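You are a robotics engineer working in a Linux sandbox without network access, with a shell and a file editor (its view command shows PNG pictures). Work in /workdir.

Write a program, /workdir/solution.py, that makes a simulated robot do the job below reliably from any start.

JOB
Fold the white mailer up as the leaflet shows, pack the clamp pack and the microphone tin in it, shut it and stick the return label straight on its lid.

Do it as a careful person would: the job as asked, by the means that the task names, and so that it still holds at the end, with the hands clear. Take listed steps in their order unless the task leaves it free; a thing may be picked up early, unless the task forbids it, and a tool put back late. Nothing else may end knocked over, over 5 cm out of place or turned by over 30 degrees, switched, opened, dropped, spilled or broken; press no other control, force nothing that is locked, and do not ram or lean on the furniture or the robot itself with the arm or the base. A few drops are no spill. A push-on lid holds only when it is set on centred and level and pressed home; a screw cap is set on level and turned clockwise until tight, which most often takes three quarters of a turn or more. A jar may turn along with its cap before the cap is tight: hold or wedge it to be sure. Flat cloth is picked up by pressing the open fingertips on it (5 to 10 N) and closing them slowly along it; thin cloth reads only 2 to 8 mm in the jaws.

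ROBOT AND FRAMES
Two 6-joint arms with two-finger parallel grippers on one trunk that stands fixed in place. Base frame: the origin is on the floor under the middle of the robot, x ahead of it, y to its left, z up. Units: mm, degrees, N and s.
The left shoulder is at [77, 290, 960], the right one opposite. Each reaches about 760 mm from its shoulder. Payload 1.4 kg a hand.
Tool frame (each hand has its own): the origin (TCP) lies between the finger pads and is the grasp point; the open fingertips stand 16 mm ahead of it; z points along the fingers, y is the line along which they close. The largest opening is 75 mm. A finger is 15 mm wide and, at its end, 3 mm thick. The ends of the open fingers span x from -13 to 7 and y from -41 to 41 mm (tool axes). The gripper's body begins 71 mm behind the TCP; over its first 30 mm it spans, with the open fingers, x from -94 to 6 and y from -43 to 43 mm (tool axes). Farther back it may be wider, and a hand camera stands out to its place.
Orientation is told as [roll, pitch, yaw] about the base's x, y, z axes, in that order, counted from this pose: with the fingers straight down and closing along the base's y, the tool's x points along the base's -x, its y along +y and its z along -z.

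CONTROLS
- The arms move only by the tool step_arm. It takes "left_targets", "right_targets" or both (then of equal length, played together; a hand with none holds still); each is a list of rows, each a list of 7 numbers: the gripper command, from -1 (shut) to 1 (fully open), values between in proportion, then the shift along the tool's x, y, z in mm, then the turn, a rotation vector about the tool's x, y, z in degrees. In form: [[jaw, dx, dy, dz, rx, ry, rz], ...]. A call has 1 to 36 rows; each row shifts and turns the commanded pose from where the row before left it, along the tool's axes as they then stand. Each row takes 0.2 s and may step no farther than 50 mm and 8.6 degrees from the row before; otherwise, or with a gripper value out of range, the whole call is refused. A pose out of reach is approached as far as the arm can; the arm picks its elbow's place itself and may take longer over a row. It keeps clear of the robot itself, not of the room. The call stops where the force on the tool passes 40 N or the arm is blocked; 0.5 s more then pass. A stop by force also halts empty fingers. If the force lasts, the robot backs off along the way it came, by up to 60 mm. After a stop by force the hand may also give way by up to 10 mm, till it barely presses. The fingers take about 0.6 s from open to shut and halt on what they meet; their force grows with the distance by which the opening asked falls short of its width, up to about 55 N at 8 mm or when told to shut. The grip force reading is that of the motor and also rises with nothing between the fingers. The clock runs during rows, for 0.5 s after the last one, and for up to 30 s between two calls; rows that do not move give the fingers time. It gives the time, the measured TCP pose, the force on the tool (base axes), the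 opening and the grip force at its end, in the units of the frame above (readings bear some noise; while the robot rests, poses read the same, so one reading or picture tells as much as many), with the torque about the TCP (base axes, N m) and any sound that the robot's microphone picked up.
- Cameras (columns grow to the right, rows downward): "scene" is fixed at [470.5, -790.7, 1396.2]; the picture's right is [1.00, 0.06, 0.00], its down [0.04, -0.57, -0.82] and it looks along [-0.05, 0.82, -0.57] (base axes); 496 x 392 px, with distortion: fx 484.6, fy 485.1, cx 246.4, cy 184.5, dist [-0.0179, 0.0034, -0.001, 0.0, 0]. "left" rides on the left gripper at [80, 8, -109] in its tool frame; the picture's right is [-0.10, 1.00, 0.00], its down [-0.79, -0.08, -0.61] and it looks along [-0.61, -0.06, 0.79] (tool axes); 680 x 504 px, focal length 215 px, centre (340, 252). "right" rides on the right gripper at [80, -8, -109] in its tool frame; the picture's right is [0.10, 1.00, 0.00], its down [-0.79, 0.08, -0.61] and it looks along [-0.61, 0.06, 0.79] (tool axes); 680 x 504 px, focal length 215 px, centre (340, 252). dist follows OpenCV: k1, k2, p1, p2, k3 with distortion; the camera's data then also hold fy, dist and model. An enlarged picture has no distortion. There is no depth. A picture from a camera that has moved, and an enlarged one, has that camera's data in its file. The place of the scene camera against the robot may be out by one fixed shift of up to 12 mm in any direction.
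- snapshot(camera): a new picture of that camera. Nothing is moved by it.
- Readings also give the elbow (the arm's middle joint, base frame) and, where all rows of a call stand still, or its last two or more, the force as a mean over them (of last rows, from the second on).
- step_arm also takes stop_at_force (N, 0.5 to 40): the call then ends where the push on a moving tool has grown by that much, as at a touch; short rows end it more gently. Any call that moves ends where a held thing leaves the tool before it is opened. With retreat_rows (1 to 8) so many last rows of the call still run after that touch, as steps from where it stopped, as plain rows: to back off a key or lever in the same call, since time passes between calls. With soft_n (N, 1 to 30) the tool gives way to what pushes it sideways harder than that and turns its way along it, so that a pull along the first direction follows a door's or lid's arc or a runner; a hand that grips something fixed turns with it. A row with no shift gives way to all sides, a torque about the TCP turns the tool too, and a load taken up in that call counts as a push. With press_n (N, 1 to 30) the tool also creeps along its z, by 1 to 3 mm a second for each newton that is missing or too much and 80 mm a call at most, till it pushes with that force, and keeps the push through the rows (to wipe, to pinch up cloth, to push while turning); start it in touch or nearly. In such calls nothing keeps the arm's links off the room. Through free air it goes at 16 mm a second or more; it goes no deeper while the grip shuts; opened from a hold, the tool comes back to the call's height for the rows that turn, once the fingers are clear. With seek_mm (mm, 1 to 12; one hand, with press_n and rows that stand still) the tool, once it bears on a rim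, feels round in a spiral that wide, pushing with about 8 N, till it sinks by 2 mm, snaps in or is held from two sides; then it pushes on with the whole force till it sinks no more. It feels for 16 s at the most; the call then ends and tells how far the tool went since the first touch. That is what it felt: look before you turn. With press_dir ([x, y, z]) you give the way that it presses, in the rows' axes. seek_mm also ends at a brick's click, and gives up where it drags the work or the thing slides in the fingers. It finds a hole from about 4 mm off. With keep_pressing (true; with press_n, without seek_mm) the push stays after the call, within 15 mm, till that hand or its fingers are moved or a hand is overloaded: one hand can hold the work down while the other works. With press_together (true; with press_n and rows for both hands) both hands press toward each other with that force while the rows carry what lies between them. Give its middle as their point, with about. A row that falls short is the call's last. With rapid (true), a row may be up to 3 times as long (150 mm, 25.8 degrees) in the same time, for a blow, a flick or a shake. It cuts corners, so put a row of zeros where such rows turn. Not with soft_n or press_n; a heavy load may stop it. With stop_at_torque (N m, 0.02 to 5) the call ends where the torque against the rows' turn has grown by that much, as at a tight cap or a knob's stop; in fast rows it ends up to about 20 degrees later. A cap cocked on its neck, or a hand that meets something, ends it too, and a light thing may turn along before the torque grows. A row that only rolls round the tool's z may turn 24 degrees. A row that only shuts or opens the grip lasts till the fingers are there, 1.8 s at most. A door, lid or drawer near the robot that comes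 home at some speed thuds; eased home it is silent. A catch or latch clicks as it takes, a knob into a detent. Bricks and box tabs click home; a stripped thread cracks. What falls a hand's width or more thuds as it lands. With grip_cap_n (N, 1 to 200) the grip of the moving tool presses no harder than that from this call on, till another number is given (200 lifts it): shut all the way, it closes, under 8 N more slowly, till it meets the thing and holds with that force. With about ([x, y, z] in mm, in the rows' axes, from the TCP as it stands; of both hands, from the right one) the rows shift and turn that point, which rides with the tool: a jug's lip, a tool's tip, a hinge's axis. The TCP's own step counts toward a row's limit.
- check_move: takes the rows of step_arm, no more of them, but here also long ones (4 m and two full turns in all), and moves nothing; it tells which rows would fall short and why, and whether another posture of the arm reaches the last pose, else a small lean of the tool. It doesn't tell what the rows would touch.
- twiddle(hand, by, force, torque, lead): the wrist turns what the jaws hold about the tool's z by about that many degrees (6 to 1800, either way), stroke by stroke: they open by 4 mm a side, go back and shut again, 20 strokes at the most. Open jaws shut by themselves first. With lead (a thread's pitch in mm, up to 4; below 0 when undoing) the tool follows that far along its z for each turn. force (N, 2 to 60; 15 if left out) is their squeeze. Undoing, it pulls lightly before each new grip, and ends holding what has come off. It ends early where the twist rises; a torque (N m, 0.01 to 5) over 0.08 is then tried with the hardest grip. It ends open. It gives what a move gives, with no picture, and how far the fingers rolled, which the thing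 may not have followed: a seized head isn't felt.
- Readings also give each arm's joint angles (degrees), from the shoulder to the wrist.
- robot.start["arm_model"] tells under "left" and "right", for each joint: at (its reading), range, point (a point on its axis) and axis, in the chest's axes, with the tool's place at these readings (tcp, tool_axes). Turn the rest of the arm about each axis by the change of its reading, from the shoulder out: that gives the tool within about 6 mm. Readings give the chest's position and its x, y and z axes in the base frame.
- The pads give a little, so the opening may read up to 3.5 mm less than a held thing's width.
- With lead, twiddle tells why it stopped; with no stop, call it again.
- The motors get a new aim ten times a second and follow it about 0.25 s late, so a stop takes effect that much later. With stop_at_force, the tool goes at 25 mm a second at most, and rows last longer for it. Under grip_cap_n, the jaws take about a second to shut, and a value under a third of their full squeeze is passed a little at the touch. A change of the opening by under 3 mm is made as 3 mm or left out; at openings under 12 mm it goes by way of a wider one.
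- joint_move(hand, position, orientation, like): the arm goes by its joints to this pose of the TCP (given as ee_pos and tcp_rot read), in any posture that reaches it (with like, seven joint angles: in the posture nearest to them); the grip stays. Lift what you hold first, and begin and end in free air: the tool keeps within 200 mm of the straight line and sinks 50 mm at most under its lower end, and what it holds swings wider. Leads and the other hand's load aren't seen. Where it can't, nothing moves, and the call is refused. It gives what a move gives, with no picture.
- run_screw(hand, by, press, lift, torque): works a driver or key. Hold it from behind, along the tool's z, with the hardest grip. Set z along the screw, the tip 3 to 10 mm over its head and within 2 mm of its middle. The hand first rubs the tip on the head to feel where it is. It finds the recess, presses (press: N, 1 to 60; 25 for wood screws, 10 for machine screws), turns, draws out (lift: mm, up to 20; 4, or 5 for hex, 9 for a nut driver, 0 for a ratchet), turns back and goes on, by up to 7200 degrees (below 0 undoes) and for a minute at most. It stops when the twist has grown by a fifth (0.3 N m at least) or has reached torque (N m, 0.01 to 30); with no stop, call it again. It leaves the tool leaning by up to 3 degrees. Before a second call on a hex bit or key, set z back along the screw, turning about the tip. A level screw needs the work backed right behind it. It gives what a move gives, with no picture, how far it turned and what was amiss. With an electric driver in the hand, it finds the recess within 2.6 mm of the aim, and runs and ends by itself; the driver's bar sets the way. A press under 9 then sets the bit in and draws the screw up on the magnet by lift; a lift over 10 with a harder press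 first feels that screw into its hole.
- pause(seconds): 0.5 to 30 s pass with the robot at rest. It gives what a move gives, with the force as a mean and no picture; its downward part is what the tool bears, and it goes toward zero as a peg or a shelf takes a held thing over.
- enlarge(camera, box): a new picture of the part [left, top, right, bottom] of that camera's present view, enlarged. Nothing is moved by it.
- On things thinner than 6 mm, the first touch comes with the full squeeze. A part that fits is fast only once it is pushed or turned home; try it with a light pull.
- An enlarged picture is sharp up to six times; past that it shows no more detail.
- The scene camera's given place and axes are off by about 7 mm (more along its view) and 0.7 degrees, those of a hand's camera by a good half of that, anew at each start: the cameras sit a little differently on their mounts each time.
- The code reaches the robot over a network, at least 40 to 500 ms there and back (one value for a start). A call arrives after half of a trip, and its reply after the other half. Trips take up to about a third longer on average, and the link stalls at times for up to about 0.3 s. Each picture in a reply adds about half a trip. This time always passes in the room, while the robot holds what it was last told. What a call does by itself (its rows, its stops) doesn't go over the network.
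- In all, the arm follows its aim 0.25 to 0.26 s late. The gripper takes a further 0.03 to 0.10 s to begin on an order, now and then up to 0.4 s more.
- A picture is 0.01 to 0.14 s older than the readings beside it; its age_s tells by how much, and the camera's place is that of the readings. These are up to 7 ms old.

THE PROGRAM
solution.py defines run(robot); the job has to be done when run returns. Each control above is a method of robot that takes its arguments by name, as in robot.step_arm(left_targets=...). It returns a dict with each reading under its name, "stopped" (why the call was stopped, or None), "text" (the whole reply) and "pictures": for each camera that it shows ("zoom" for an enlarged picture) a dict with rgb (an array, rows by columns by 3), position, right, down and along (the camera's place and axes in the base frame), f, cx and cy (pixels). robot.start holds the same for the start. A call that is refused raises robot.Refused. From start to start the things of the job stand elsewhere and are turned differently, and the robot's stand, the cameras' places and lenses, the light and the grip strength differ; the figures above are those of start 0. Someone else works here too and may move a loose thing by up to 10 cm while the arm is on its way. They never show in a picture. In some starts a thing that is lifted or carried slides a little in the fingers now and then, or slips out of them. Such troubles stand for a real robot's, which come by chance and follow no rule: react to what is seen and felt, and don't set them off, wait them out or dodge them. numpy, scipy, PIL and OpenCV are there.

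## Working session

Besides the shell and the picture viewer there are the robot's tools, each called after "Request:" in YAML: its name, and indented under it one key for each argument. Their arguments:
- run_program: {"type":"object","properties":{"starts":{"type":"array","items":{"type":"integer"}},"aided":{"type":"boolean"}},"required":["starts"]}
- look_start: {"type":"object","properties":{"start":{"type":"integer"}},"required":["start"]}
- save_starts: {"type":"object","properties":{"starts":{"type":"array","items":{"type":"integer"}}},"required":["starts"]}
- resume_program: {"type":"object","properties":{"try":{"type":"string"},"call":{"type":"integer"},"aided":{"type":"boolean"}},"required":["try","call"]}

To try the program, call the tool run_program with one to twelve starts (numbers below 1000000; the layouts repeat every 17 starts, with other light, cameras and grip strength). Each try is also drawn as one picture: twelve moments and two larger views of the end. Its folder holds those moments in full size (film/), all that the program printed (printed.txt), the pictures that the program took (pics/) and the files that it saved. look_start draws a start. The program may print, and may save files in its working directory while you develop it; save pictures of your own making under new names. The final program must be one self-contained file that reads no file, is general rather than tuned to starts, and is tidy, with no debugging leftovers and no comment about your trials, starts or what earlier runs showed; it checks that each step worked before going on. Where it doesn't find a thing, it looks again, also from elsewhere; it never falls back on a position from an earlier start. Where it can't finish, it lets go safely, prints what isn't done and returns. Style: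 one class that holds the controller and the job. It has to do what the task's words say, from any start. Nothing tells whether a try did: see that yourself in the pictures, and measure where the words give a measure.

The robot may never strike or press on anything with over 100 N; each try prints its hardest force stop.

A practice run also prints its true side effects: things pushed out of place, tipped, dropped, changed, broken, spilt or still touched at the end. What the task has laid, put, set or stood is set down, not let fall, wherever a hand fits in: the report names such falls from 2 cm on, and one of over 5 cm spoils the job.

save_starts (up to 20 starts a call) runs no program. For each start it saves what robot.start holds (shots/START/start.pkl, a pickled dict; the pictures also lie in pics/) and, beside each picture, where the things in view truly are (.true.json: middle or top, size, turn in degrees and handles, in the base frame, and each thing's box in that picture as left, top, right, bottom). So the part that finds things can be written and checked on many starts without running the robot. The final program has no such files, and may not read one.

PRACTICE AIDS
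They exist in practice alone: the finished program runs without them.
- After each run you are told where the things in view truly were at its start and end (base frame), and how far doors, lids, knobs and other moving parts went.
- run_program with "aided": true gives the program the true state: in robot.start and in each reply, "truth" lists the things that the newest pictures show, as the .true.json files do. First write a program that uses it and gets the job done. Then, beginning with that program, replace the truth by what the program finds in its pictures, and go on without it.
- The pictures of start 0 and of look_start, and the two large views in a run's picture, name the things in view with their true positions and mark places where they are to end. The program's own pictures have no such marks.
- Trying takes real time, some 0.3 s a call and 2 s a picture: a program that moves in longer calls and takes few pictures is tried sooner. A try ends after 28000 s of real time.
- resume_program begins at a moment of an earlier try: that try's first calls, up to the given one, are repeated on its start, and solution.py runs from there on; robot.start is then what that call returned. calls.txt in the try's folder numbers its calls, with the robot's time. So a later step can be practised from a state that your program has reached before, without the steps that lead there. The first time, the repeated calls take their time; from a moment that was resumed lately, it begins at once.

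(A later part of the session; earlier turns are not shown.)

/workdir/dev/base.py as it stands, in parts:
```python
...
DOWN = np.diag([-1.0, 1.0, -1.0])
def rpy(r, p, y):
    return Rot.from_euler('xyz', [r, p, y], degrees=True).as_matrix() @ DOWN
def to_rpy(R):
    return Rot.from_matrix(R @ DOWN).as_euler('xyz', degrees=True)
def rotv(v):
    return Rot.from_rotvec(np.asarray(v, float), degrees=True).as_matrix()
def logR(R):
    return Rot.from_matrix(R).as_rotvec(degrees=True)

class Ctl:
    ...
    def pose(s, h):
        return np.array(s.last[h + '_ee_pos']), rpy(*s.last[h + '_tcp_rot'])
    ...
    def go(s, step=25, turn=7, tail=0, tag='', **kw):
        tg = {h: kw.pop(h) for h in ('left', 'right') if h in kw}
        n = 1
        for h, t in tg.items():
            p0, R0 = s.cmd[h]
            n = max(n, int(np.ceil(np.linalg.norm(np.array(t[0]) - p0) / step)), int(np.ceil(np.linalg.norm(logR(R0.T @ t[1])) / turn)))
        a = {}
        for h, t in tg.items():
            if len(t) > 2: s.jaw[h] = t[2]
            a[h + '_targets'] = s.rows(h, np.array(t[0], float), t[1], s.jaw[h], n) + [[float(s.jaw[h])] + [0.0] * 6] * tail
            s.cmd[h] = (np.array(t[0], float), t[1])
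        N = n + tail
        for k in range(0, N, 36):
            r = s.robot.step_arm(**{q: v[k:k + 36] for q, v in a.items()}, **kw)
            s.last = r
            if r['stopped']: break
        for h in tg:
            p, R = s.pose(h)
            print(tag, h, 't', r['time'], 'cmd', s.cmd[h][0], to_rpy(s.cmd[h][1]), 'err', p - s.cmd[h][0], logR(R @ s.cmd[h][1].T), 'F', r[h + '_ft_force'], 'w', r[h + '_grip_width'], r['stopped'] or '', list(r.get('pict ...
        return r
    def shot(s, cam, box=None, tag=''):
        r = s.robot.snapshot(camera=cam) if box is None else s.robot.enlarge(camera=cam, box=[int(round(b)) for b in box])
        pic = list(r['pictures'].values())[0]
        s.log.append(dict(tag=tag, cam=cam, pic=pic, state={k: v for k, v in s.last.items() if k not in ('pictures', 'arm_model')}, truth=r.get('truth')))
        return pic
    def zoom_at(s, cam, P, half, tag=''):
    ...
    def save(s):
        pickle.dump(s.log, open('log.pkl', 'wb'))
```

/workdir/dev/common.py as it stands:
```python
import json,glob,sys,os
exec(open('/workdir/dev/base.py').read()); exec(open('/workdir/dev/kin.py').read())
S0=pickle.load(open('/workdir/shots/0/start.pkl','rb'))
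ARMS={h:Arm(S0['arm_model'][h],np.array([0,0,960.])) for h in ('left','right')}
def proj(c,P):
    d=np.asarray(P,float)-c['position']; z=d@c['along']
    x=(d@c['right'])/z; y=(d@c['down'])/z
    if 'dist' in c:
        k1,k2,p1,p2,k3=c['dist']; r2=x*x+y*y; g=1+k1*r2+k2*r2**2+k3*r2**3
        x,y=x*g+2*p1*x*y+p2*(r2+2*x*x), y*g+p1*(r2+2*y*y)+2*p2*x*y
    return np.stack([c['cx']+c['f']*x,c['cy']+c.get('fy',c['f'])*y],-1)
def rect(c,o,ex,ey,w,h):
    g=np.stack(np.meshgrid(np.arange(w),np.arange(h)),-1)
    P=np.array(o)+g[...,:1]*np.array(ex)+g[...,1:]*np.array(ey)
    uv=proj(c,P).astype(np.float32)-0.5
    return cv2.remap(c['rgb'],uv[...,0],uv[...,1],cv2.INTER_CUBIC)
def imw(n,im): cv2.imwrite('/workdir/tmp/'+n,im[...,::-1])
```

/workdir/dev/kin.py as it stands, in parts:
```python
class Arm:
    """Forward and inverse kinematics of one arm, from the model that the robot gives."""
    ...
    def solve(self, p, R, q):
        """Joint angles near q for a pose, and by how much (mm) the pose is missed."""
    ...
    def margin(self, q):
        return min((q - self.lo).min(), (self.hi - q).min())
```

View /workdir/tmp/a.jpg

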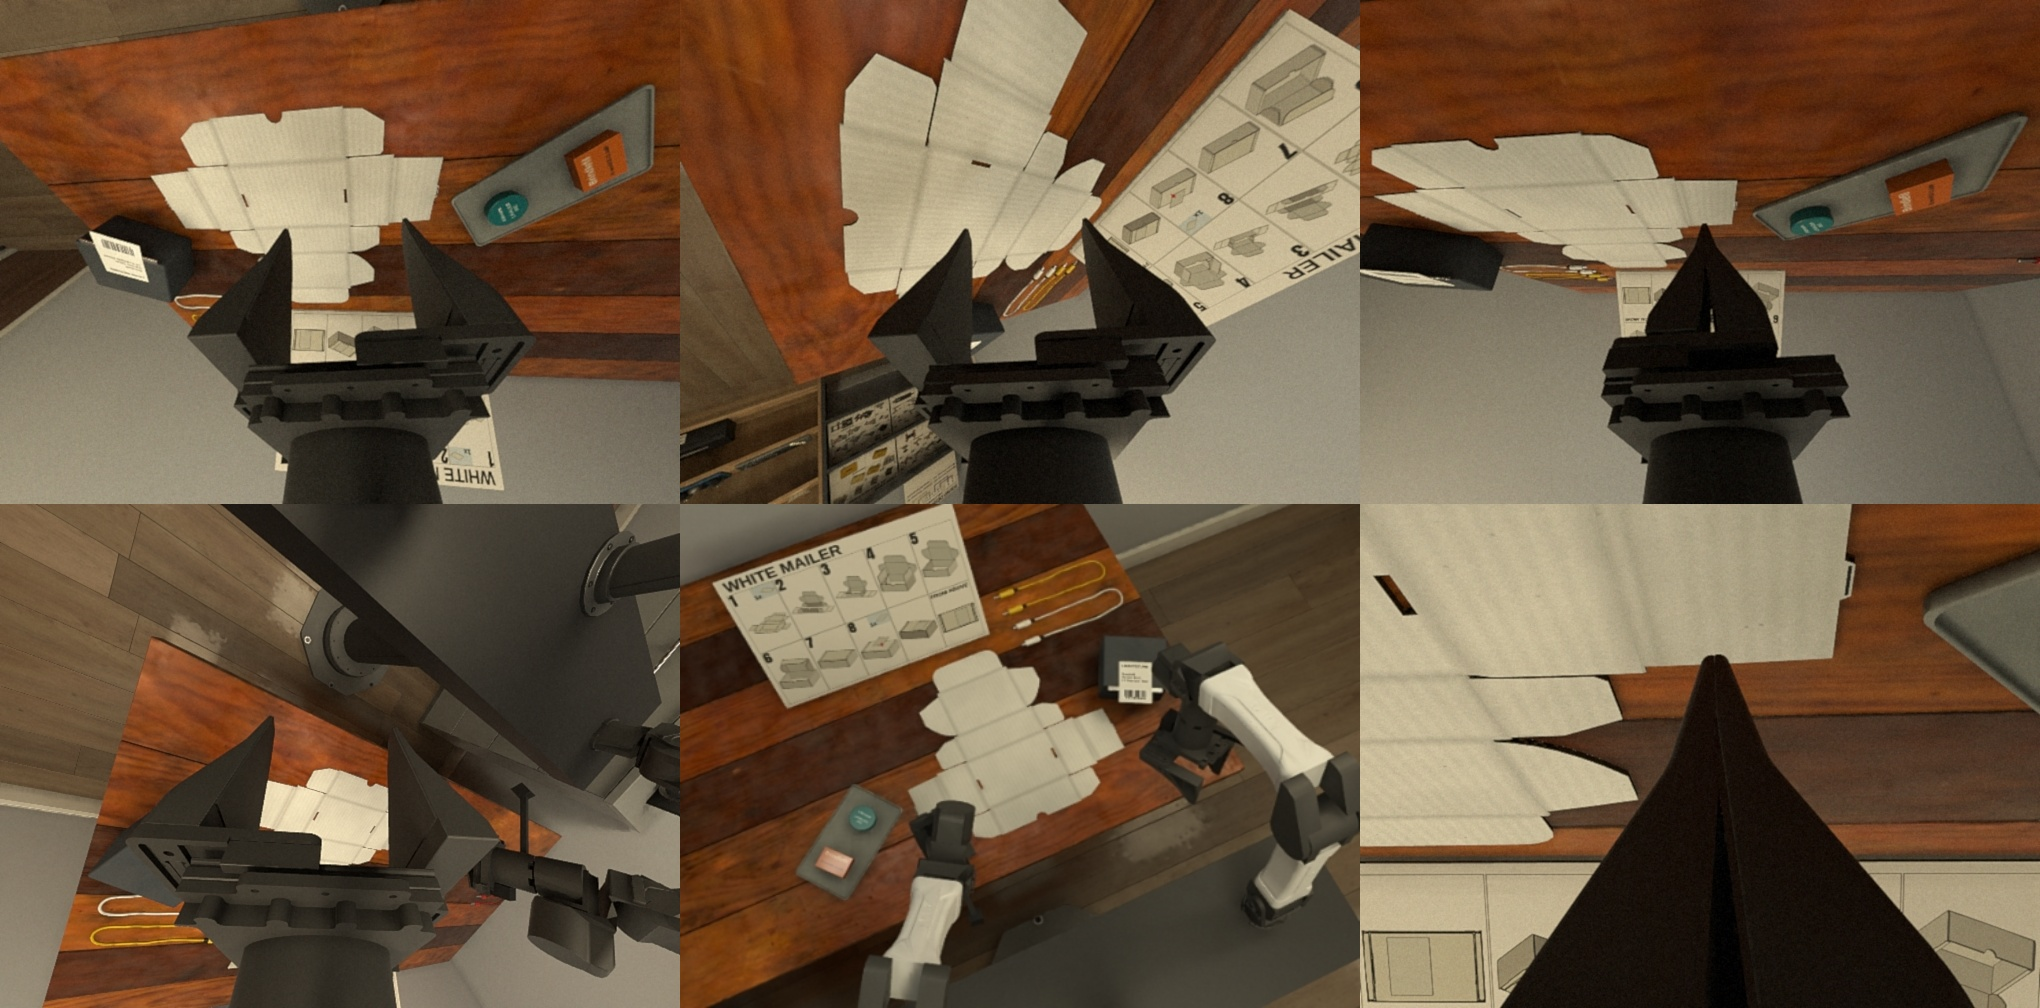

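```bash
cd /workdir; cat > dev/e2.py <<'E'
def frame(y=None,x=None,z=None):
    z=np.array(z,float)
    if y is not None:
        y=y/np.linalg.norm(y); z=z-(z@y)*y; z/=np.linalg.norm(z); return np.c_[np.cross(y,z),y,z]
    x=x/np.linalg.norm(x); z=z-(z@x)*x; z/=np.linalg.norm(z); return np.c_[x,np.cross(z,x),z]
def run(robot):
    c = Ctl(robot)
    c.go(left=([250, 330, 1000], rpy(0,0,0)), step=40)
    cam=robot.start['pictures']['scene']['position']
    P=np.array([430,-60,860.]); d=P-cam
    for R,j in ((frame(y=d,z=[0,0,-1]),-1),(frame(x=-d,z=[0,0,-1]),-1),(frame(x=-d,z=[0,0,-1]),1)):
        c.go(right=(P,R,j),step=40,tail=3)
        c.zoom_at('scene',P-R[:,2]*30-R[:,0]*30,90,'g')
        c.zoom_at('scene',P-R[:,2]*90-R[:,0]*10,190,'g')
        c.zoom_at('right',c.pose('right')[0],60,'own')
    c.save()
E
cat dev/base.py dev/e2.py > solution.py
cat > tmp/t.py <<'E'
exec(open('/workdir/dev/common.py').read())
a=ARMS['left']
# radial reach for fingers tilted outward by t (pitch -t), yaw 0 in the arm's plane
for t in (-30,-15,0,15,30,45,60,75,90):
    out=[]
    for z in (745,780,820,860,900,950):
        ok=[]
        q=np.array([0,20,90,60,90,0.])
        for r in range(100,760,10):
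            q2,m=a.solve(np.array([60+r,300,z]),rpy(0,-t,0),np.array([0,30,90,60-t,90,0.]))
            if m<0.5 and a.margin(q2)>3: ok.append(r)
        out.append((min(ok),max(ok)) if ok else None)
    print(t,out)
E
python3 tmp/t.py
```

```text
-30 [(100, 350), (100, 340), (100, 320), (100, 290), (100, 240), None]
-15 [(100, 420), (100, 420), (100, 400), (100, 380), (100, 350), (100, 280)]
0 [(100, 490), (100, 480), (100, 480), (100, 460), (100, 440), (100, 400)]
15 [(140, 550), (120, 550), (100, 540), (100, 530), (100, 520), (100, 490)]
30 [(200, 610), (190, 610), (150, 610), (100, 600), (100, 590), (100, 560)]
45 [(260, 670), (260, 670), (240, 670), (140, 660), (120, 650), (100, 630)]
60 [(340, 710), (310, 720), (310, 720), (290, 710), (190, 710), (170, 700)]
75 [(490, 740), (460, 750), (410, 750), (340, 750), (330, 750), (270, 740)]
90 [(600, 740), (590, 750), (570, 750), (540, 750), (490, 750), (360, 750)]
```

Request:
run_program:
  starts: [0]
  aided: true

```text
start 0: the program ran to its end; ended at 9 s after 13 calls; force stops 0; side effects: none; picture: runs/004_start0/film.png
truly, at the start (base frame, mm): white mailer middle [432.0, -7.0, 741.0], turned -121.0 degrees; clamp pack middle [454.0, 276.0, 752.0], turned -25.0 degrees; white mailer inside top [435.0, -9.0, 743.0], turned -121.0 degrees; microphone tin middle [500.0, 360.0, 752.0], turned -29.0 degrees; return label middle [460.0, -315.0, 815.0], turned -101.0 degrees; white mailer left front ear middle [417.0, 122.0, 741.0], turned to -0.0 degrees (shut 90.0, open 0.0); white mailer front wall middle [364.0, 35.0, 741.0], turned to 0.0 degrees (shut 90.0, open 0.0); white mailer right front ear middle [312.0, -54.0, 741.0], turned to -0.0 degrees (shut 90.0, open 0.0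); white mailer right wall top middle [358.0, -130.0, 741.0], turned to -0.0 degrees (shut 90.0, open 0.0); white mailer right inner wall middle [342.0, -156.0, 741.0], turned to -0.0 degrees (shut 90.0, open 0.0); white mailer left outer wall middle [490.0, 89.0, 741.0], turned to -0.0 degrees (shut 90.0, open 0.0); white mailer right outer wall middle [374.0, -103.0, 741.0], turned to -0.0 degrees (shut 90.0, open 0.0); white mailer left wall top middle [506.0, 117.0, 741.0], turned to -0.0 degrees (shut 90.0, open 0.0); white mailer left inner wall middle [522.0, 143.0, 741.0], turned to -0.0 degrees (shut 90.0, open 0.0); white mailer right back ear middle [446.0, -135.0, 741.0], turned to 0.0 degrees (shut 90.0, open 0.0); loan tray middle [477.0, 318.0, 744.0], turned -29.0 degrees
truly, at the end (base frame, mm): white mailer middle [432.0, -7.0, 741.0], turned -121.0 degrees; clamp pack middle [454.0, 276.0, 752.0], turned -25.0 degrees; white mailer inside top [435.0, -9.0, 743.0], turned -121.0 degrees; microphone tin middle [500.0, 360.0, 752.0], turned -29.0 degrees; return label middle [460.0, -315.0, 815.0], turned -101.0 degrees; white mailer right outer wall middle [374.0, -103.0, 741.0], turned to -0.0 degrees (shut 90.0, open 0.0); white mailer right front ear middle [312.0, -54.0, 741.0], turned to -0.0 degrees (shut 90.0, open 0.0); white mailer right wall top middle [358.0, -130.0, 741.0], turned to -0.0 degrees (shut 90.0, open 0.0); white mailer right inner wall middle [342.0, -156.0, 741.0], turned to -0.0 degrees (shut 90.0, open 0.0); white mailer front wall middle [364.0, 35.0, 741.0], turned to 0.0 degrees (shut 90.0, open 0.0); white mailer right back ear middle [446.0, -135.0, 741.0], turned to 0.0 degrees (shut 90.0, open 0.0); white mailer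 back wall middle [501.0, -48.0, 741.0], turned to -0.0 degrees (shut 90.0, open 0.0); white mailer right lid wing middle [520.0, -168.0, 741.0], turned to 0.0 degrees (shut 90.0, open 0.0); white mailer left front ear middle [417.0, 122.0, 741.0], turned to -0.0 degrees (shut 90.0, open 0.0); white mailer left outer wall middle [490.0, 89.0, 741.0], turned to -0.0 degrees (shut 90.0, open 0.0); white mailer lid middle [568.0, -88.0, 741.0], turned to -0.0 degrees (shut 90.0, open 0.0)
truly, parts that move: white mailer left front ear turns from 90 (shut) to 0 (open) degrees: -0 at the start, -0 to -0 on the way, -0 at the end; white mailer front wall turns from 90 (shut) to 0 (open) degrees: 0 at the start, 0 to 0 on the way, 0 at the end; white mailer right front ear turns from 90 (shut) to 0 (open) degrees: -0 at the start, -0 to -0 on the way, -0 at the end; white mailer right wall top turns from 90 (shut) to 0 (open) degrees: -0 at the start, -0 to -0 on the way, -0 at the end; white mailer right inner wall turns from 90 (shut) to 0 (open) degrees: -0 at the start, -0 to -0 on the way, -0 at the end; white mailer left outer wall turns from 90 (shut) to 0 (open) degrees: -0 at the start, -0 to -0 on the way, -0 at the end; white mailer right outer wall turns from 90 (shut) to 0 (open) degrees: -0 at the start, -0 to -0 on the way, -0 at the end; white mailer left wall top turns from 90 (shut) to 0 (open) degrees: -0 at the start, -0 to -0 on the way, -0 at the end
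 left t 1.8 cmd [ 250.  330. 1000.] [0. 0. 0.] err [ 1.6  1.1 -0.4] [ 0.2 -0.3  0.2] F [3.3, -0.1, 2.1] w 75.0  []
 right t 3.3 cmd [430. -60. 860.] [-36.2   0.    3.2] err [-85.9 -11.1  73.2] [19.  -0.3 -1.5] F [-2.3, -1.2, -1.0] w 0.0  []
 right t 5.3 cmd [430. -60. 860.] [ 0.  36.2 93.2] err [-85.6 -14.7  75.5] [ 18.5 -33.5 -66.7] F [-2.2, -2.0, -0.2] w 0.0  []
 right t 7.9 cmd [430. -60. 860.] [ 0.  36.2 93.2] err [-85.  -14.9  75.3] [ 18.7 -33.4 -66.5] F [0.2, -0.2, 1.3] w 75.0  []
```

```bash
cd /workdir; cat runs/004_start0/calls.txt | cut -c1-300; cat > dev/e2.py <<'E'
def run(robot):
    c = Ctl(robot)
    A=Arm(robot.start['arm_model']['right'],np.array([0,0,960.]))
    c.go(left=([250, 330, 1000], rpy(0,0,0)), step=40)
    cam=robot.start['pictures']['scene']['position']
    P=np.array([560,-200,900.]); d=P-cam; d/=np.linalg.norm(d)
    e1=np.cross(d,[0,0,1]); e1/=np.linalg.norm(e1); e2=np.cross(d,e1)
    for kind,j in (('y',-1),('x',-1),('x',1)):
        best=(-1,)
        for a in np.radians(np.arange(0,360,10)):
            z=np.cos(a)*e1+np.sin(a)*e2
            for s in (1,-1):
                R=np.c_[np.cross(s*d,z),s*d,z] if kind=='y' else np.c_[s*d,np.cross(z,s*d),z]
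                q,m=A.solve(P,R,[0,30,90,30,90,0])
                if m<0.5 and A.margin(q)>best[0] and z[2]<0.1: best=(A.margin(q),R,q)
        R=best[1]
        r=robot.joint_move(hand='right',position=list(map(float,P)),orientation=list(map(float,to_rpy(R))))
        c.last=r; c.cmd['right']=(P,R)
        print(r['text'])
        c.go(right=(P,R,j),step=40,tail=3)
        c.zoom_at('scene',P-R[:,2]*30-R[:,0]*30,90,'g')
        c.zoom_at('scene',P-R[:,2]*90-R[:,0]*10,190,'g')
        c.zoom_at('right',c.pose('right')[0],60,'own')
    r=c.go(right=(P+[300,0,0],R,j),step=40,tail=3); print(r['text'])
    r=c.go(right=(P+[300,0,0],R,j),step=40,tail=3); print(r['text'])
    print(robot.check_move(right_targets=[[1,0,0,300,0,0,0]])['text'])
    c.save()
E
cat dev/base.py dev/kin.py dev/e2.py > solution.py
```

```text
1 1.8 s step_arm
2 3.3 s step_arm
3 3.4 s enlarge
4 3.7 s enlarge
5 3.9 s enlarge
6 5.3 s step_arm
7 5.4 s enlarge
8 5.7 s enlarge
9 5.9 s enlarge
10 7.9 s step_arm
11 8.0 s enlarge
12 8.3 s enlarge
13 8.5 s enlarge
```

Request:
run_program:
  starts: [0]
  aided: true

```text
start 0: the program ran to its end; ended at 19 s after 19 calls; force stops 0; side effects: none; picture: runs/005_start0/film.png
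truly, at the start (base frame, mm): white mailer middle [432.0, -7.0, 741.0], turned -121.0 degrees; clamp pack middle [454.0, 276.0, 752.0], turned -25.0 degrees; white mailer inside top [435.0, -9.0, 743.0], turned -121.0 degrees; microphone tin middle [500.0, 360.0, 752.0], turned -29.0 degrees; return label middle [460.0, -315.0, 815.0], turned -101.0 degrees; white mailer left front ear middle [417.0, 122.0, 741.0], turned to -0.0 degrees (shut 90.0, open 0.0); white mailer front wall middle [364.0, 35.0, 741.0], turned to 0.0 degrees (shut 90.0, open 0.0); white mailer right front ear middle [312.0, -54.0, 741.0], turned to -0.0 degrees (shut 90.0, open 0.0); white mailer right wall top middle [358.0, -130.0, 741.0], turned to -0.0 degrees (shut 90.0, open 0.0); white mailer right inner wall middle [342.0, -156.0, 741.0], turned to -0.0 degrees (shut 90.0, open 0.0); white mailer left outer wall middle [490.0, 89.0, 741.0], turned to -0.0 degrees (shut 90.0, open 0.0); white mailer right outer wall middle [374.0, -103.0, 741.0], turned to -0.0 degrees (shut 90.0, open 0.0); white mailer left wall top middle [506.0, 117.0, 741.0], turned to -0.0 degrees (shut 90.0, open 0.0); white mailer left inner wall middle [522.0, 143.0, 741.0], turned to -0.0 degrees (shut 90.0, open 0.0); white mailer right back ear middle [446.0, -135.0, 741.0], turned to 0.0 degrees (shut 90.0, open 0.0); loan tray middle [477.0, 318.0, 744.0], turned -29.0 degrees
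truly, at the end (base frame, mm): white mailer middle [432.0, -7.0, 741.0], turned -121.0 degrees; clamp pack middle [454.0, 276.0, 752.0], turned -25.0 degrees; white mailer inside top [435.0, -9.0, 743.0], turned -121.0 degrees; microphone tin middle [500.0, 360.0, 752.0], turned -29.0 degrees; return label middle [460.0, -315.0, 815.0], turned -101.0 degrees; yellow plug middle [799.0, -203.0, 746.0], turned -178.0 degrees; yellow plug middle [841.0, -203.0, 746.0], turned -178.0 degrees; white plug middle [761.0, -205.0, 746.0], turned -179.0 degrees; white plug middle [719.0, -205.0, 746.0], turned -179.0 degrees; yellow lead middle [820.0, -326.0, 743.0]; white lead middle [740.0, -326.0, 743.0]; white mailer tuck flap middle [632.0, -127.0, 741.0], turned to -0.0 degrees (shut 90.0, open 0.0); white mailer lid middle [568.0, -88.0, 741.0], turned to -0.0 degrees (shut 90.0, open 0.0); white mailer left lid wing middle [616.0, -9.0, 741.0], turned to 0.0 degrees (shut 90.0, open 0.0); leaflet middle [807.0, 113.0, 873.0], turned -70.0 degrees; white mailer right lid wing middle [520.0, -168.0, 741.0], turned to 0.0 degrees (shut 90.0, open 0.0)
truly, parts that move: white mailer left front ear turns from 90 (shut) to 0 (open) degrees: -0 at the start, -0 to -0 on the way, -0 at the end; white mailer front wall turns from 90 (shut) to 0 (open) degrees: 0 at the start, 0 to 0 on the way, 0 at the end; white mailer right front ear turns from 90 (shut) to 0 (open) degrees: -0 at the start, -0 to -0 on the way, -0 at the end; white mailer right wall top turns from 90 (shut) to 0 (open) degrees: -0 at the start, -0 to -0 on the way, -0 at the end; white mailer right inner wall turns from 90 (shut) to 0 (open) degrees: -0 at the start, -0 to -0 on the way, -0 at the end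; white mailer left outer wall turns from 90 (shut) to 0 (open) degrees: -0 at the start, -0 to -0 on the way, -0 at the end; white mailer right outer wall turns from 90 (shut) to 0 (open) degrees: -0 at the start, -0 to -0 on the way, -0 at the end; white mailer left wall top turns from 90 (shut) to 0 (open) degrees: -0 at the start, -0 to -0 on the way, -0 at the end
_force: [2.0, 0.3, -1.4]
right_torque: [-0.03, 0.04, -0.05]
right_grip_width: 0.0
right_grasp_force: 42.3
right_joint angles: [20.2, 28.0, 0.0, 127.7, -45.1, 130.0, 61.1]
right_elbow: [195.1, -250.1, 1192.9]
chest position: [0.2, -0.0, 959.9]
chest axes: [[1.0, 0.0, 0.0], [0.0, 1.0, 0.0], [0.0, 0.0, 1.0]]
 right t 14.0 cmd [ 560. -200.  900.] [ 70.  -39.7 -98.6] err [-0.5  1.4 -5. ] [-0.5  0.7  0.2] F [1.8, 0.8, -2.2] w 75.0  []
 right t 16.8 cmd [ 860. -200.  900.] [ 70.  -39.7 -98.6] err [-52.1   2.1  13.4] [ 0.5 -1.7  0. ] F [-4.0, -1.1, 1.5] w 75.0  []
time: 16.8
left_ee_pos: [251.5, 331.4, 999.1]
left_tcp_rot: [0.2, -0.3, 0.3]
left_ft_force: [1.9, 0.2, 1.0]
left_torque: [0.02, -0.05, 0.01]
left_grip_width: 75.0
left_grasp_force: 0.1
left_joint angles: [-7.5, -7.7, 0.0, 107.3, 80.0, 90.2, -7.2]
left_elbow: [44.9, 298.0, 1221.9]
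right_ee_pos: [807.9, -197.9, 913.4]
right_tcp_rot: [72.1, -38.9, -99.9]
right_ft_force: [-4.0, -1.1, 1.5]
right_torque: [0.05, -0.13, -0.03]
right_grip_width: 75.0
right_grasp_force: 0.0
right_joint angles: [12.2, 83.3, 0.0, 18.0, 5.1, 122.4, 58.7]
right_elbow: [335.9, -241.2, 991.0]
right hand out of reach, approached as far as the arm can: row 7 (row 7: the arm is stretched; short by 15.0 mm and 0.0 degrees)
right joints allow a turn about the tool's z of: [10.0, 0.0]
chest position: [0.2, -0.0, 959.9]
chest axes: [[1.0, 0.0, 0.0], [0.0, 1.0, 0.0], [0.0, 0.0, 1.0]]
 right t 18.3 cmd [ 860. -200.  900.] [ 70.  -39.7 -98.6] err [-52.8   2.   11.1] [ 0.4 -1.3  0. ] F [-4.0, 0.3, 1.7] w 75.0  []
time: 18.3
left_ee_pos: [251.3, 331.4, 999.0]
left_tcp_rot: [0.2, -0.3, 0.3]
left_ft_force: [2.0, -0.2, 0.5]
left_mean force: [1.41, -0.04, 0.57]
left_torque: [0.04, -0.01, 0.01]
left_grip_width: 75.0
left_grasp_force: 0.0
left_joint angles: [-7.5, -7.7, 0.0, 107.3, 80.0, 90.2, -7.2]
left_elbow: [44.9, 298.0, 1221.9]
right_ee_pos: [807.2, -198.0, 911.1]
right_tcp_rot: [71.6, -39.1, -99.6]
right_ft_force: [-4.0, 0.3, 1.7]
right_mean force: [-4.4, -0.21, 1.66]
right_torque: [0.04, -0.14, -0.02]
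right_grip_width: 75.0
right_grasp_force: 0.0
right_joint angles: [12.1, 83.5, 0.0, 17.6, 5.7, 122.4, 58.7]
right_elbow: [335.9, -240.7, 990.1]
right joints allow a turn about the tool's z of: [10.0, 0.0]
chest position: [0.2, -0.0, 959.9]
chest axes: [[1.0, 0.0, 0.0], [0.0, 1.0, 0.0], [0.0, 0.0, 1.0]]
right hand would fall short: row 1 (row 1: the arm is stretched; short by 299.0 mm and 0.0 degrees; no clear posture reaches the last pose from here)
```

```bash
cd /workdir; cat > tmp/t.py <<'E'
exec(open('/workdir/dev/common.py').read())
L=pickle.load(open('runs/005_start0/log.pkl','rb'))
out=[]
for k,i in enumerate((0,3,6)):
    col=[]
    for j,(sc,o) in enumerate(((4,(110,50)),(2,(230,130)))):
        l=L[i+j]; p=np.array(l['state']['right_ee_pos']); R=rpy(*l['state']['right_tcp_rot'])
        ex=R[:,0] if k==0 else R[:,1]
        W,H=640,560
        x0=-110 if k==0 else -80
        if j==1: x0*=2
        z0=-110 if j==0 else -240
        im=rect(l['pic'],p+ex*x0+R[:,2]*z0,ex/sc,R[:,2]/sc,W,H)
        im=(255*(im/255.)**0.55).astype(np.uint8)
        st=20 if j==0 else 40
        for x in range(-240,240,st):
            cv2.line(im,(int((x-x0)*sc),0),(int((x-x0)*sc),8),(0,255,0)); cv2.putText(im,str(x),(int((x-x0)*sc)-10,22),0,0.4,(0,255,0))
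            cv2.line(im,(0,int((x-z0)*sc)),(8,int((x-z0)*sc)),(0,255,0)); cv2.putText(im,str(x),(10,int((x-z0)*sc)+4),0,0.4,(0,255,0))
        cv2.drawMarker(im,(-x0*sc,-z0*sc),(0,255,0),0,10)
        col.append(im)
    out.append(np.vstack(col))
imw('a.jpg',np.hstack(out))
E
python3 tmp/t.py
```

```text
(no output)
```

View /workdir/tmp/a.jpg

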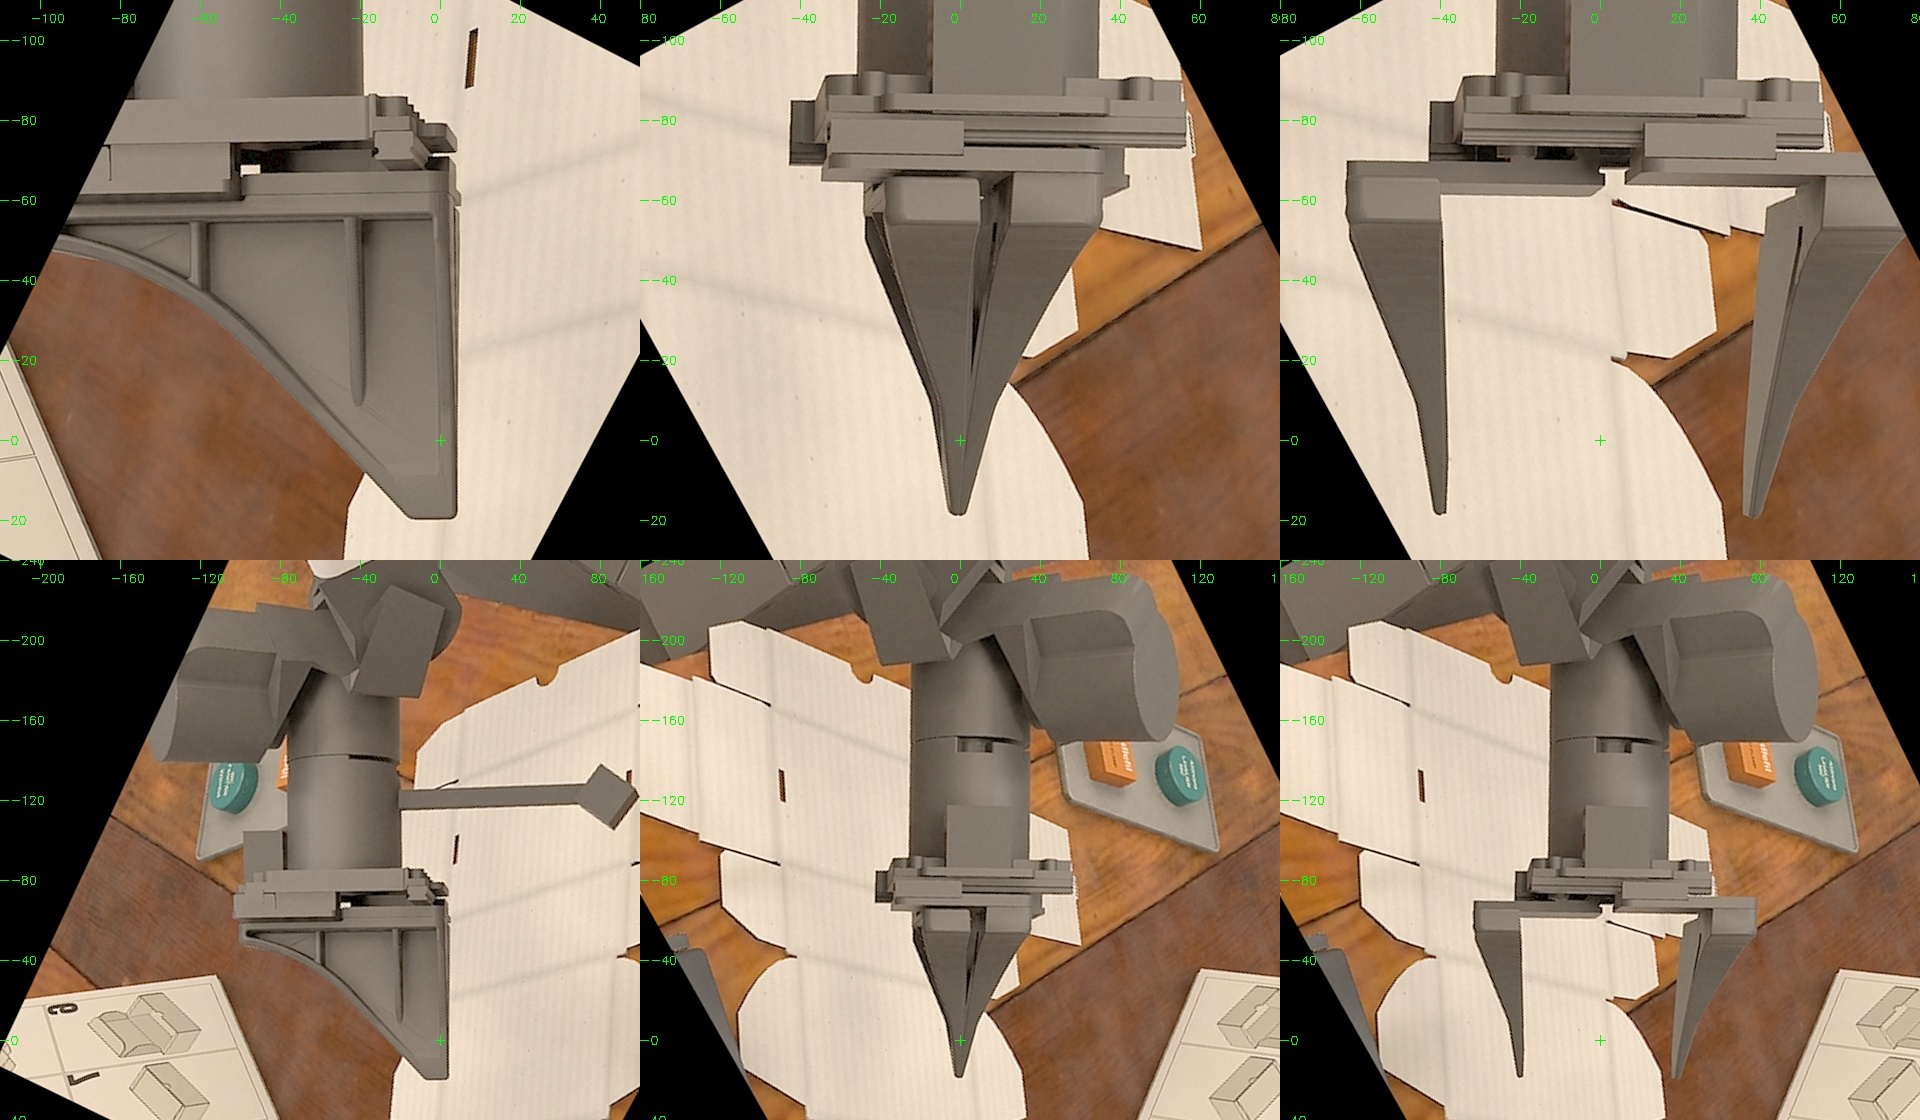

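```bash
cd /workdir; cat > dev/e3.py <<'E'
def Rz(a): return rotv([0,0,a])
def run(robot):
    c = Ctl(robot)
    m=[t for t in robot.start['truth'] if t['name']=='white mailer'][0]
    C=np.array(m['centre']); rng=np.random.default_rng(1)
    c.go(left=([250, 330, 1000], rpy(0,0,0)), right=([250,-330,1000], rpy(0,0,0)), step=40)
    c.zoom_at('scene',C+[60,0,0],300,'scene')
    for h,s in (('left',1),('right',-1)):
        A=Arm(robot.start['arm_model'][h],np.array([0,0,960.]))
        n=0
        while n<18:
            P=C+[rng.uniform(-60,60),rng.uniform(-40,110)*s,rng.uniform(60,150)]
            az=np.degrees(np.arctan2(P[1]-300*s,P[0]-60))
            R=Rz(az)@rotv([rng.uniform(-25,25),-rng.uniform(-10,40),0])@Rz(rng.uniform(-100,100))@DOWN
            cam=P+R@[80,0,-109]; look=R@[-0.61,0,0.79]
            d=C+[30,0,0]-cam
            if cam[2]<870 or d@look/np.linalg.norm(d)<0.75 or (d@R@[0.79,0,0.61])<0: continue
            q=np.array(c.last[h+'_joint angles'])[Arm.J]; ok=True
            p0,R0=c.cmd[h]
            for t in np.linspace(0,1,9)[1:]:
                q,miss=A.solve(p0+t*(P-p0),R0@rotv(t*logR(R0.T@R)),q)
                if miss>0.5 or A.margin(q)<6: ok=False;break
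            if not ok: continue
            c.go(**{h:(P,R,-1 if n%3 else 1)},step=30,tail=2)
            c.shot(h,tag='pose'); n+=1
            if n in (1,2): c.zoom_at(h,c.pose(h)[0]+c.pose(h)[1][:,2]*10,55,'tips')
        c.go(**{h:([280, 150*s, 930], rpy(0,0,0))},step=40)
        c.go(**{h:([250, 330*s, 1000], rpy(0,0,0))},step=40)
    c.save()
E
cat dev/base.py dev/kin.py dev/e3.py > solution.py; sed -i 's/^            print(tag, h/            if r["stopped"] or np.linalg.norm(p-s.cmd[h][0])>12: print(tag, h/' solution.py
```

```text
(no output)
```

Request:
run_program:
  starts: [11,15]
  aided: true

```text
start 11: the program ran to its end; ended at 149 s after 82 calls; force stops 0; side effects: none; picture: runs/006_start11/film.png
truly, at the start (base frame, mm): white mailer middle [311.0, -13.0, 741.0], turned -81.0 degrees; clamp pack middle [278.0, 298.0, 752.0], turned -55.0 degrees; white mailer inside top [315.0, -12.0, 743.0], turned -81.0 degrees; microphone tin middle [361.0, 347.0, 752.0], turned -59.0 degrees; return label middle [330.0, -316.0, 815.0], turned -122.0 degrees; white mailer right outer wall middle [328.0, -123.0, 741.0], turned to -0.0 degrees (shut 90.0, open 0.0); white mailer right wall top middle [333.0, -155.0, 741.0], turned to -0.0 degrees (shut 90.0, open 0.0); white mailer right front ear middle [249.0, -126.0, 741.0], turned to -0.0 degrees (shut 90.0, open 0.0); white mailer right back ear middle [404.0, -102.0, 741.0], turned to 0.0 degrees (shut 90.0, open 0.0); white mailer right inner wall middle [338.0, -185.0, 741.0], turned to -0.0 degrees (shut 90.0, open 0.0); white mailer front wall middle [232.0, -25.0, 741.0], turned to 0.0 degrees (shut 90.0, open 0.0); white mailer back wall middle [390.0, 0.0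, 741.0], turned to -0.0 degrees (shut 90.0, open 0.0); white mailer left inner wall middle [284.0, 160.0, 741.0], turned to -0.0 degrees (shut 90.0, open 0.0); white mailer left wall top middle [289.0, 130.0, 741.0], turned to -0.0 degrees (shut 90.0, open 0.0); white mailer left outer wall middle [294.0, 98.0, 741.0], turned to -0.0 degrees (shut 90.0, open 0.0); white mailer left back ear middle [373.0, 101.0, 741.0], turned to 0.0 degrees (shut 90.0, open 0.0)
truly, at the end (base frame, mm): white mailer middle [311.0, -13.0, 741.0], turned -81.0 degrees; clamp pack middle [278.0, 298.0, 752.0], turned -55.0 degrees; white mailer inside top [315.0, -12.0, 743.0], turned -81.0 degrees; microphone tin middle [361.0, 347.0, 752.0], turned -59.0 degrees; return label middle [330.0, -316.0, 815.0], turned -122.0 degrees; label feeder middle [364.0, -338.0, 777.0], turned -122.0 degrees; loan tray middle [319.0, 322.0, 744.0], turned -59.0 degrees; white mailer right inner wall middle [338.0, -185.0, 741.0], turned to -0.0 degrees (shut 90.0, open 0.0); white mailer left inner wall middle [284.0, 160.0, 741.0], turned to -0.0 degrees (shut 90.0, open 0.0); white mailer right wall top middle [333.0, -155.0, 741.0], turned to -0.0 degrees (shut 90.0, open 0.0); white mailer right front ear middle [249.0, -126.0, 741.0], turned to -0.0 degrees (shut 90.0, open 0.0); white mailer left wall top middle [289.0, 130.0, 741.0], turned to -0.0 degrees (shut 90.0, open 0.0); white mailer right outer wall middle [328.0, -123.0, 741.0], turned to -0.0 degrees (shut 90.0, open 0.0); white mailer left outer wall middle [294.0, 98.0, 741.0], turned to -0.0 degrees (shut 90.0, open 0.0); white mailer left front ear middle [218.0, 77.0, 741.0], turned to -0.0 degrees (shut 90.0, open 0.0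); white mailer left back ear middle [373.0, 101.0, 741.0], turned to 0.0 degrees (shut 90.0, open 0.0)
truly, parts that move: white mailer right outer wall turns from 90 (shut) to 0 (open) degrees: -0 at the start, -0 to -0 on the way, -0 at the end; white mailer right wall top turns from 90 (shut) to 0 (open) degrees: -0 at the start, -0 to -0 on the way, -0 at the end; white mailer right front ear turns from 90 (shut) to 0 (open) degrees: -0 at the start, -0 to -0 on the way, -0 at the end; white mailer right back ear turns from 90 (shut) to 0 (open) degrees: 0 at the start, 0 to 0 on the way, 0 at the end; white mailer right inner wall turns from 90 (shut) to 0 (open) degrees: -0 at the start, -0 to -0 on the way, -0 at the end; white mailer front wall turns from 90 (shut) to 0 (open) degrees: 0 at the start, 0 to 0 on the way, 0 at the end; white mailer back wall turns from 90 (shut) to 0 (open) degrees: -0 at the start, -0 to -0 on the way, -0 at the end; white mailer left inner wall turns from 90 (shut) to 0 (open) degrees: -0 at the start, -0 to -0 on the way, -0 at the end

start 15: the program ran to its end; ended at 142 s after 82 calls; force stops 0; side effects: none; picture: runs/006_start15/film.png
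truly, at the start (base frame, mm): white mailer middle [321.0, -58.0, 741.0], turned -88.0 degrees; clamp pack middle [425.0, 285.0, 752.0], turned -141.0 degrees; white mailer inside top [325.0, -58.0, 743.0], turned -88.0 degrees; microphone tin middle [480.0, 207.0, 752.0], turned -145.0 degrees; return label middle [360.0, -398.0, 815.0], turned -75.0 degrees; white mailer left wall top middle [315.0, 85.0, 741.0], turned to -0.0 degrees (shut 90.0, open 0.0); white mailer left inner wall middle [313.0, 116.0, 741.0], turned to -0.0 degrees (shut 90.0, open 0.0); white mailer left outer wall middle [316.0, 54.0, 741.0], turned to -0.0 degrees (shut 90.0, open 0.0); white mailer right outer wall middle [326.0, -170.0, 741.0], turned to -0.0 degrees (shut 90.0, open 0.0); white mailer right front ear middle [247.0, -164.0, 741.0], turned to -0.0 degrees (shut 90.0, open 0.0); white mailer right wall top middle [327.0, -202.0, 741.0], turned to -0.0 degrees (shut 90.0, open 0.0); white mailer left back ear middle [395.0, 47.0, 741.0], turned to 0.0 degrees (shut 90.0, open 0.0); white mailer front wall middle [241.0, -62.0, 741.0], turned to 0.0 degrees (shut 90.0, open 0.0); white mailer left front ear middle [238.0, 41.0, 741.0], turned to -0.0 degrees (shut 90.0, open 0.0); white mailer right back ear middle [404.0, -157.0, 741.0], turned to 0.0 degrees (shut 90.0, open 0.0); white mailer back wall middle [401.0, -55.0, 741.0], turned to -0.0 degrees (shut 90.0, open 0.0)
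truly, at the end (base frame, mm): white mailer middle [321.0, -58.0, 741.0], turned -88.0 degrees; clamp pack middle [425.0, 285.0, 752.0], turned -141.0 degrees; white mailer inside top [325.0, -58.0, 743.0], turned -88.0 degrees; microphone tin middle [480.0, 207.0, 752.0], turned -145.0 degrees; return label middle [360.0, -398.0, 815.0], turned -75.0 degrees; white mailer right inner wall middle [328.0, -233.0, 741.0], turned to -0.0 degrees (shut 90.0, open 0.0); white mailer right front ear middle [247.0, -164.0, 741.0], turned to -0.0 degrees (shut 90.0, open 0.0); label feeder middle [399.0, -388.0, 777.0], turned -75.0 degrees; white mailer right wall top middle [327.0, -202.0, 741.0], turned to -0.0 degrees (shut 90.0, open 0.0); white mailer right outer wall middle [326.0, -170.0, 741.0], turned to -0.0 degrees (shut 90.0, open 0.0); loan tray middle [452.0, 246.0, 744.0], turned -145.0 degrees; white mailer left inner wall middle [313.0, 116.0, 741.0], turned to -0.0 degrees (shut 90.0, open 0.0); white mailer left wall top middle [315.0, 85.0, 741.0], turned to -0.0 degrees (shut 90.0, open 0.0); white mailer right back ear middle [404.0, -157.0, 741.0], turned to 0.0 degrees (shut 90.0, open 0.0); white mailer front wall middle [241.0, -62.0, 741.0], turned to 0.0 degrees (shut 90.0, open 0.0); white mailer left outer wall middle [316.0, 54.0, 741.0], turned to -0.0 degrees (shut 90.0, open 0.0)
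truly, parts that move: white mailer left wall top turns from 90 (shut) to 0 (open) degrees: -0 at the start, -0 to -0 on the way, -0 at the end; white mailer left inner wall turns from 90 (shut) to 0 (open) degrees: -0 at the start, -0 to -0 on the way, -0 at the end; white mailer left outer wall turns from 90 (shut) to 0 (open) degrees: -0 at the start, -0 to -0 on the way, -0 at the end; white mailer right outer wall turns from 90 (shut) to 0 (open) degrees: -0 at the start, -0 to -0 on the way, -0 at the end; white mailer right front ear turns from 90 (shut) to 0 (open) degrees: -0 at the start, -0 to -0 on the way, -0 at the end; white mailer right wall top turns from 90 (shut) to 0 (open) degrees: -0 at the start, -0 to -0 on the way, -0 at the end; white mailer left back ear turns from 90 (shut) to 0 (open) degrees: 0 at the start, 0 to 0 on the way, 0 at the end; white mailer front wall turns from 90 (shut) to 0 (open) degrees: 0 at the start, 0 to 0 on the way, 0 at the end
 right t 128.7 cmd [266.5 -44.2 818.3] [-12.6  -1.5 142.7] err [-1.1 -3.9 -1.8] [  0.1   2.3 -11.8] F [-1.5, -1.7, 0.0] w 74.9 stopped in row 25 (right hand): the arm was blocked (arm near the robot's body); the commanded pose is now the measured one []
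 right t 134.1 cmd [360.1 -27.3 809.4] [ 34.8 -10.3   6.6] err [  1.8 -23.7  -3.5] [ -0.3   1.8 -11.5] F [-1.4, -0.8, 0.9] w 0.0  []
 right t 137.5 cmd [ 372.2 -111.3  811.5] [ 10.8 -21.  -52.4] err [-18.  -24.8  -6.5] [  0.    2.7 -11.6] F [-1.2, -1.2, 0.5] w 0.0  []
 right t 140.0 cmd [ 280. -150.  930.] [0. 0. 0.] err [-18.1  -5.5  -5.8] [ -1.    2.9 -12.5] F [-0.3, 0.7, -1.5] w 0.0  []
 right t 141.7 cmd [ 250. -330. 1000.] [0. 0. 0.] err [-52.3   7.   -1.7] [  0.2   3.1 -12.2] F [1.0, 1.0, -1.4] w 0.0  []
```

```bash
cd /workdir; cat > tmp/t.py <<'E'
import cv2,numpy as np
im=cv2.imread('tmp/blank.png'); g=im[...,0].astype(np.float32)
g=cv2.resize(g,None,fx=2,fy=2,interpolation=cv2.INTER_CUBIC)
m=(g>75).astype(np.uint8)
cs,hi=cv2.findContours(m,cv2.RETR_CCOMP,cv2.CHAIN_APPROX_NONE)
c=max(cs,key=cv2.contourArea)
sl=[k for k in cs if 2500<cv2.contourArea(k)<5000]
cen=[(k[:,0].min(0)+k[:,0].max(0))/2 for k in sl]; print(cen,[k[:,0].max(0)-k[:,0].min(0) for k in sl])
cen=sorted(cen,key=lambda p:p[0]); o=(cen[0]+cen[-1])/2; ev=cen[0]-cen[-1]; ev/=np.linalg.norm(ev); eu=np.array([-ev[1],ev[0]])
if eu[1]>0: eu=-eu
p=cv2.approxPolyDP(c,3.0,True)[:,0]-o
print(np.linalg.norm(cen[0]-cen[-1])/6)
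print([ (round(float(a@eu/6),1),round(float(a@ev/6),1)) for a in p])
E
python3 tmp/t.py
```

```text
[array([1752.5, 1780. ]), array([ 822., 1774.])] [array([ 29, 134], dtype=int32), array([ 30, 134], dtype=int32)]
155.08655737289993
[(260.7, 55.1), (255.8, 62.4), (248.2, 67.3), (241.7, 68.6), (238.2, 68.1), (237.9, 68.9), (211.7, 68.7), (211.5, 73.1), (210.2, 74.4), (204.0, 74.5), (186.9, 121.9), (155.4, 121.7), (142.8, 114.0), (131.3, 105.2), (123.2, 97.2), (116.9, 88.1), (113.8, 80.8), (113.0, 74.3), (111.0, 73.8), (110.6, 80.6), (109.5, 82.1), (107.8, 82.2), (106.5, 103.7), (92.2, 128.6), (60.0, 129.1), (55.5, 124.7), (55.5, 81.9), (53.1, 81.6), (52.3, 85.2), (53.8, 89.9), (53.7, 142.4), (49.4, 143.4), (47.8, 181.5), (44.5, 175.8), (-21.5, 204.1), (-46.2, 204.6), (-49.4, 142.9), (-54.1, 142.4), (-53.7, 89.9), (-52.4, 84.9), (-53.2, 81.7), (-55.2, 81.2), (-55.7, 81.9), (-55.6, 124.9), (-59.7, 128.7), (-92.0, 128.3), (-106.3, 103.4), (-107.7, 82.0), (-108.5, 81.2), (-110.0, 81.2), (-109.7, 10.8), (-104.2, 9.2), (-100.2, 5.1), (-98.7, -0.1), (-100.1, -5.8), (-104.1, -9.8), (-109.8, -11.5), (-109.8, -81.5), (-107.6, -82.3), (-106.3, -103.5), (-91.7, -128.7), (-59.5, -128.8), (-55.4, -124.5), (-55.5, -81.8), (-53.1, -81.8), (-53.3, -83.6), (-52.3, -85.0), (-53.8, -90.5), (-53.9, -141.8), (-53.4, -142.6), (-49.4, -142.9), (-46.4, -203.8), (-10.4, -203.9), (-7.8, -207.0), (7.8, -206.9), (10.3, -203.7), (16.5, -203.5), (19.4, -197.5), (31.1, -203.8), (46.1, -203.3), (49.1, -143.0), (49.6, -142.3), (53.3, -142.3), (53.8, -92.8), (52.0, -84.3), (53.0, -81.3), (55.4, -81.6), (55.3, -124.1), (59.3, -128.4), (91.7, -128.2), (106.2, -103.1), (107.5, -81.6), (110.4, -80.1), (110.6, -73.1), (112.5, -73.2), (113.7, -80.7), (116.7, -87.7), (122.8, -96.3), (132.2, -105.4), (141.9, -112.7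), (155.1, -120.8), (186.6, -120.6), (203.8, -73.1), (210.0, -73.1), (211.1, -71.8), (211.4, -67.4), (240.1, -67.6), (248.3, -65.9), (255.4, -61.0), (260.4, -53.4), (262.0, -45.6), (262.2, 47.4)]
```

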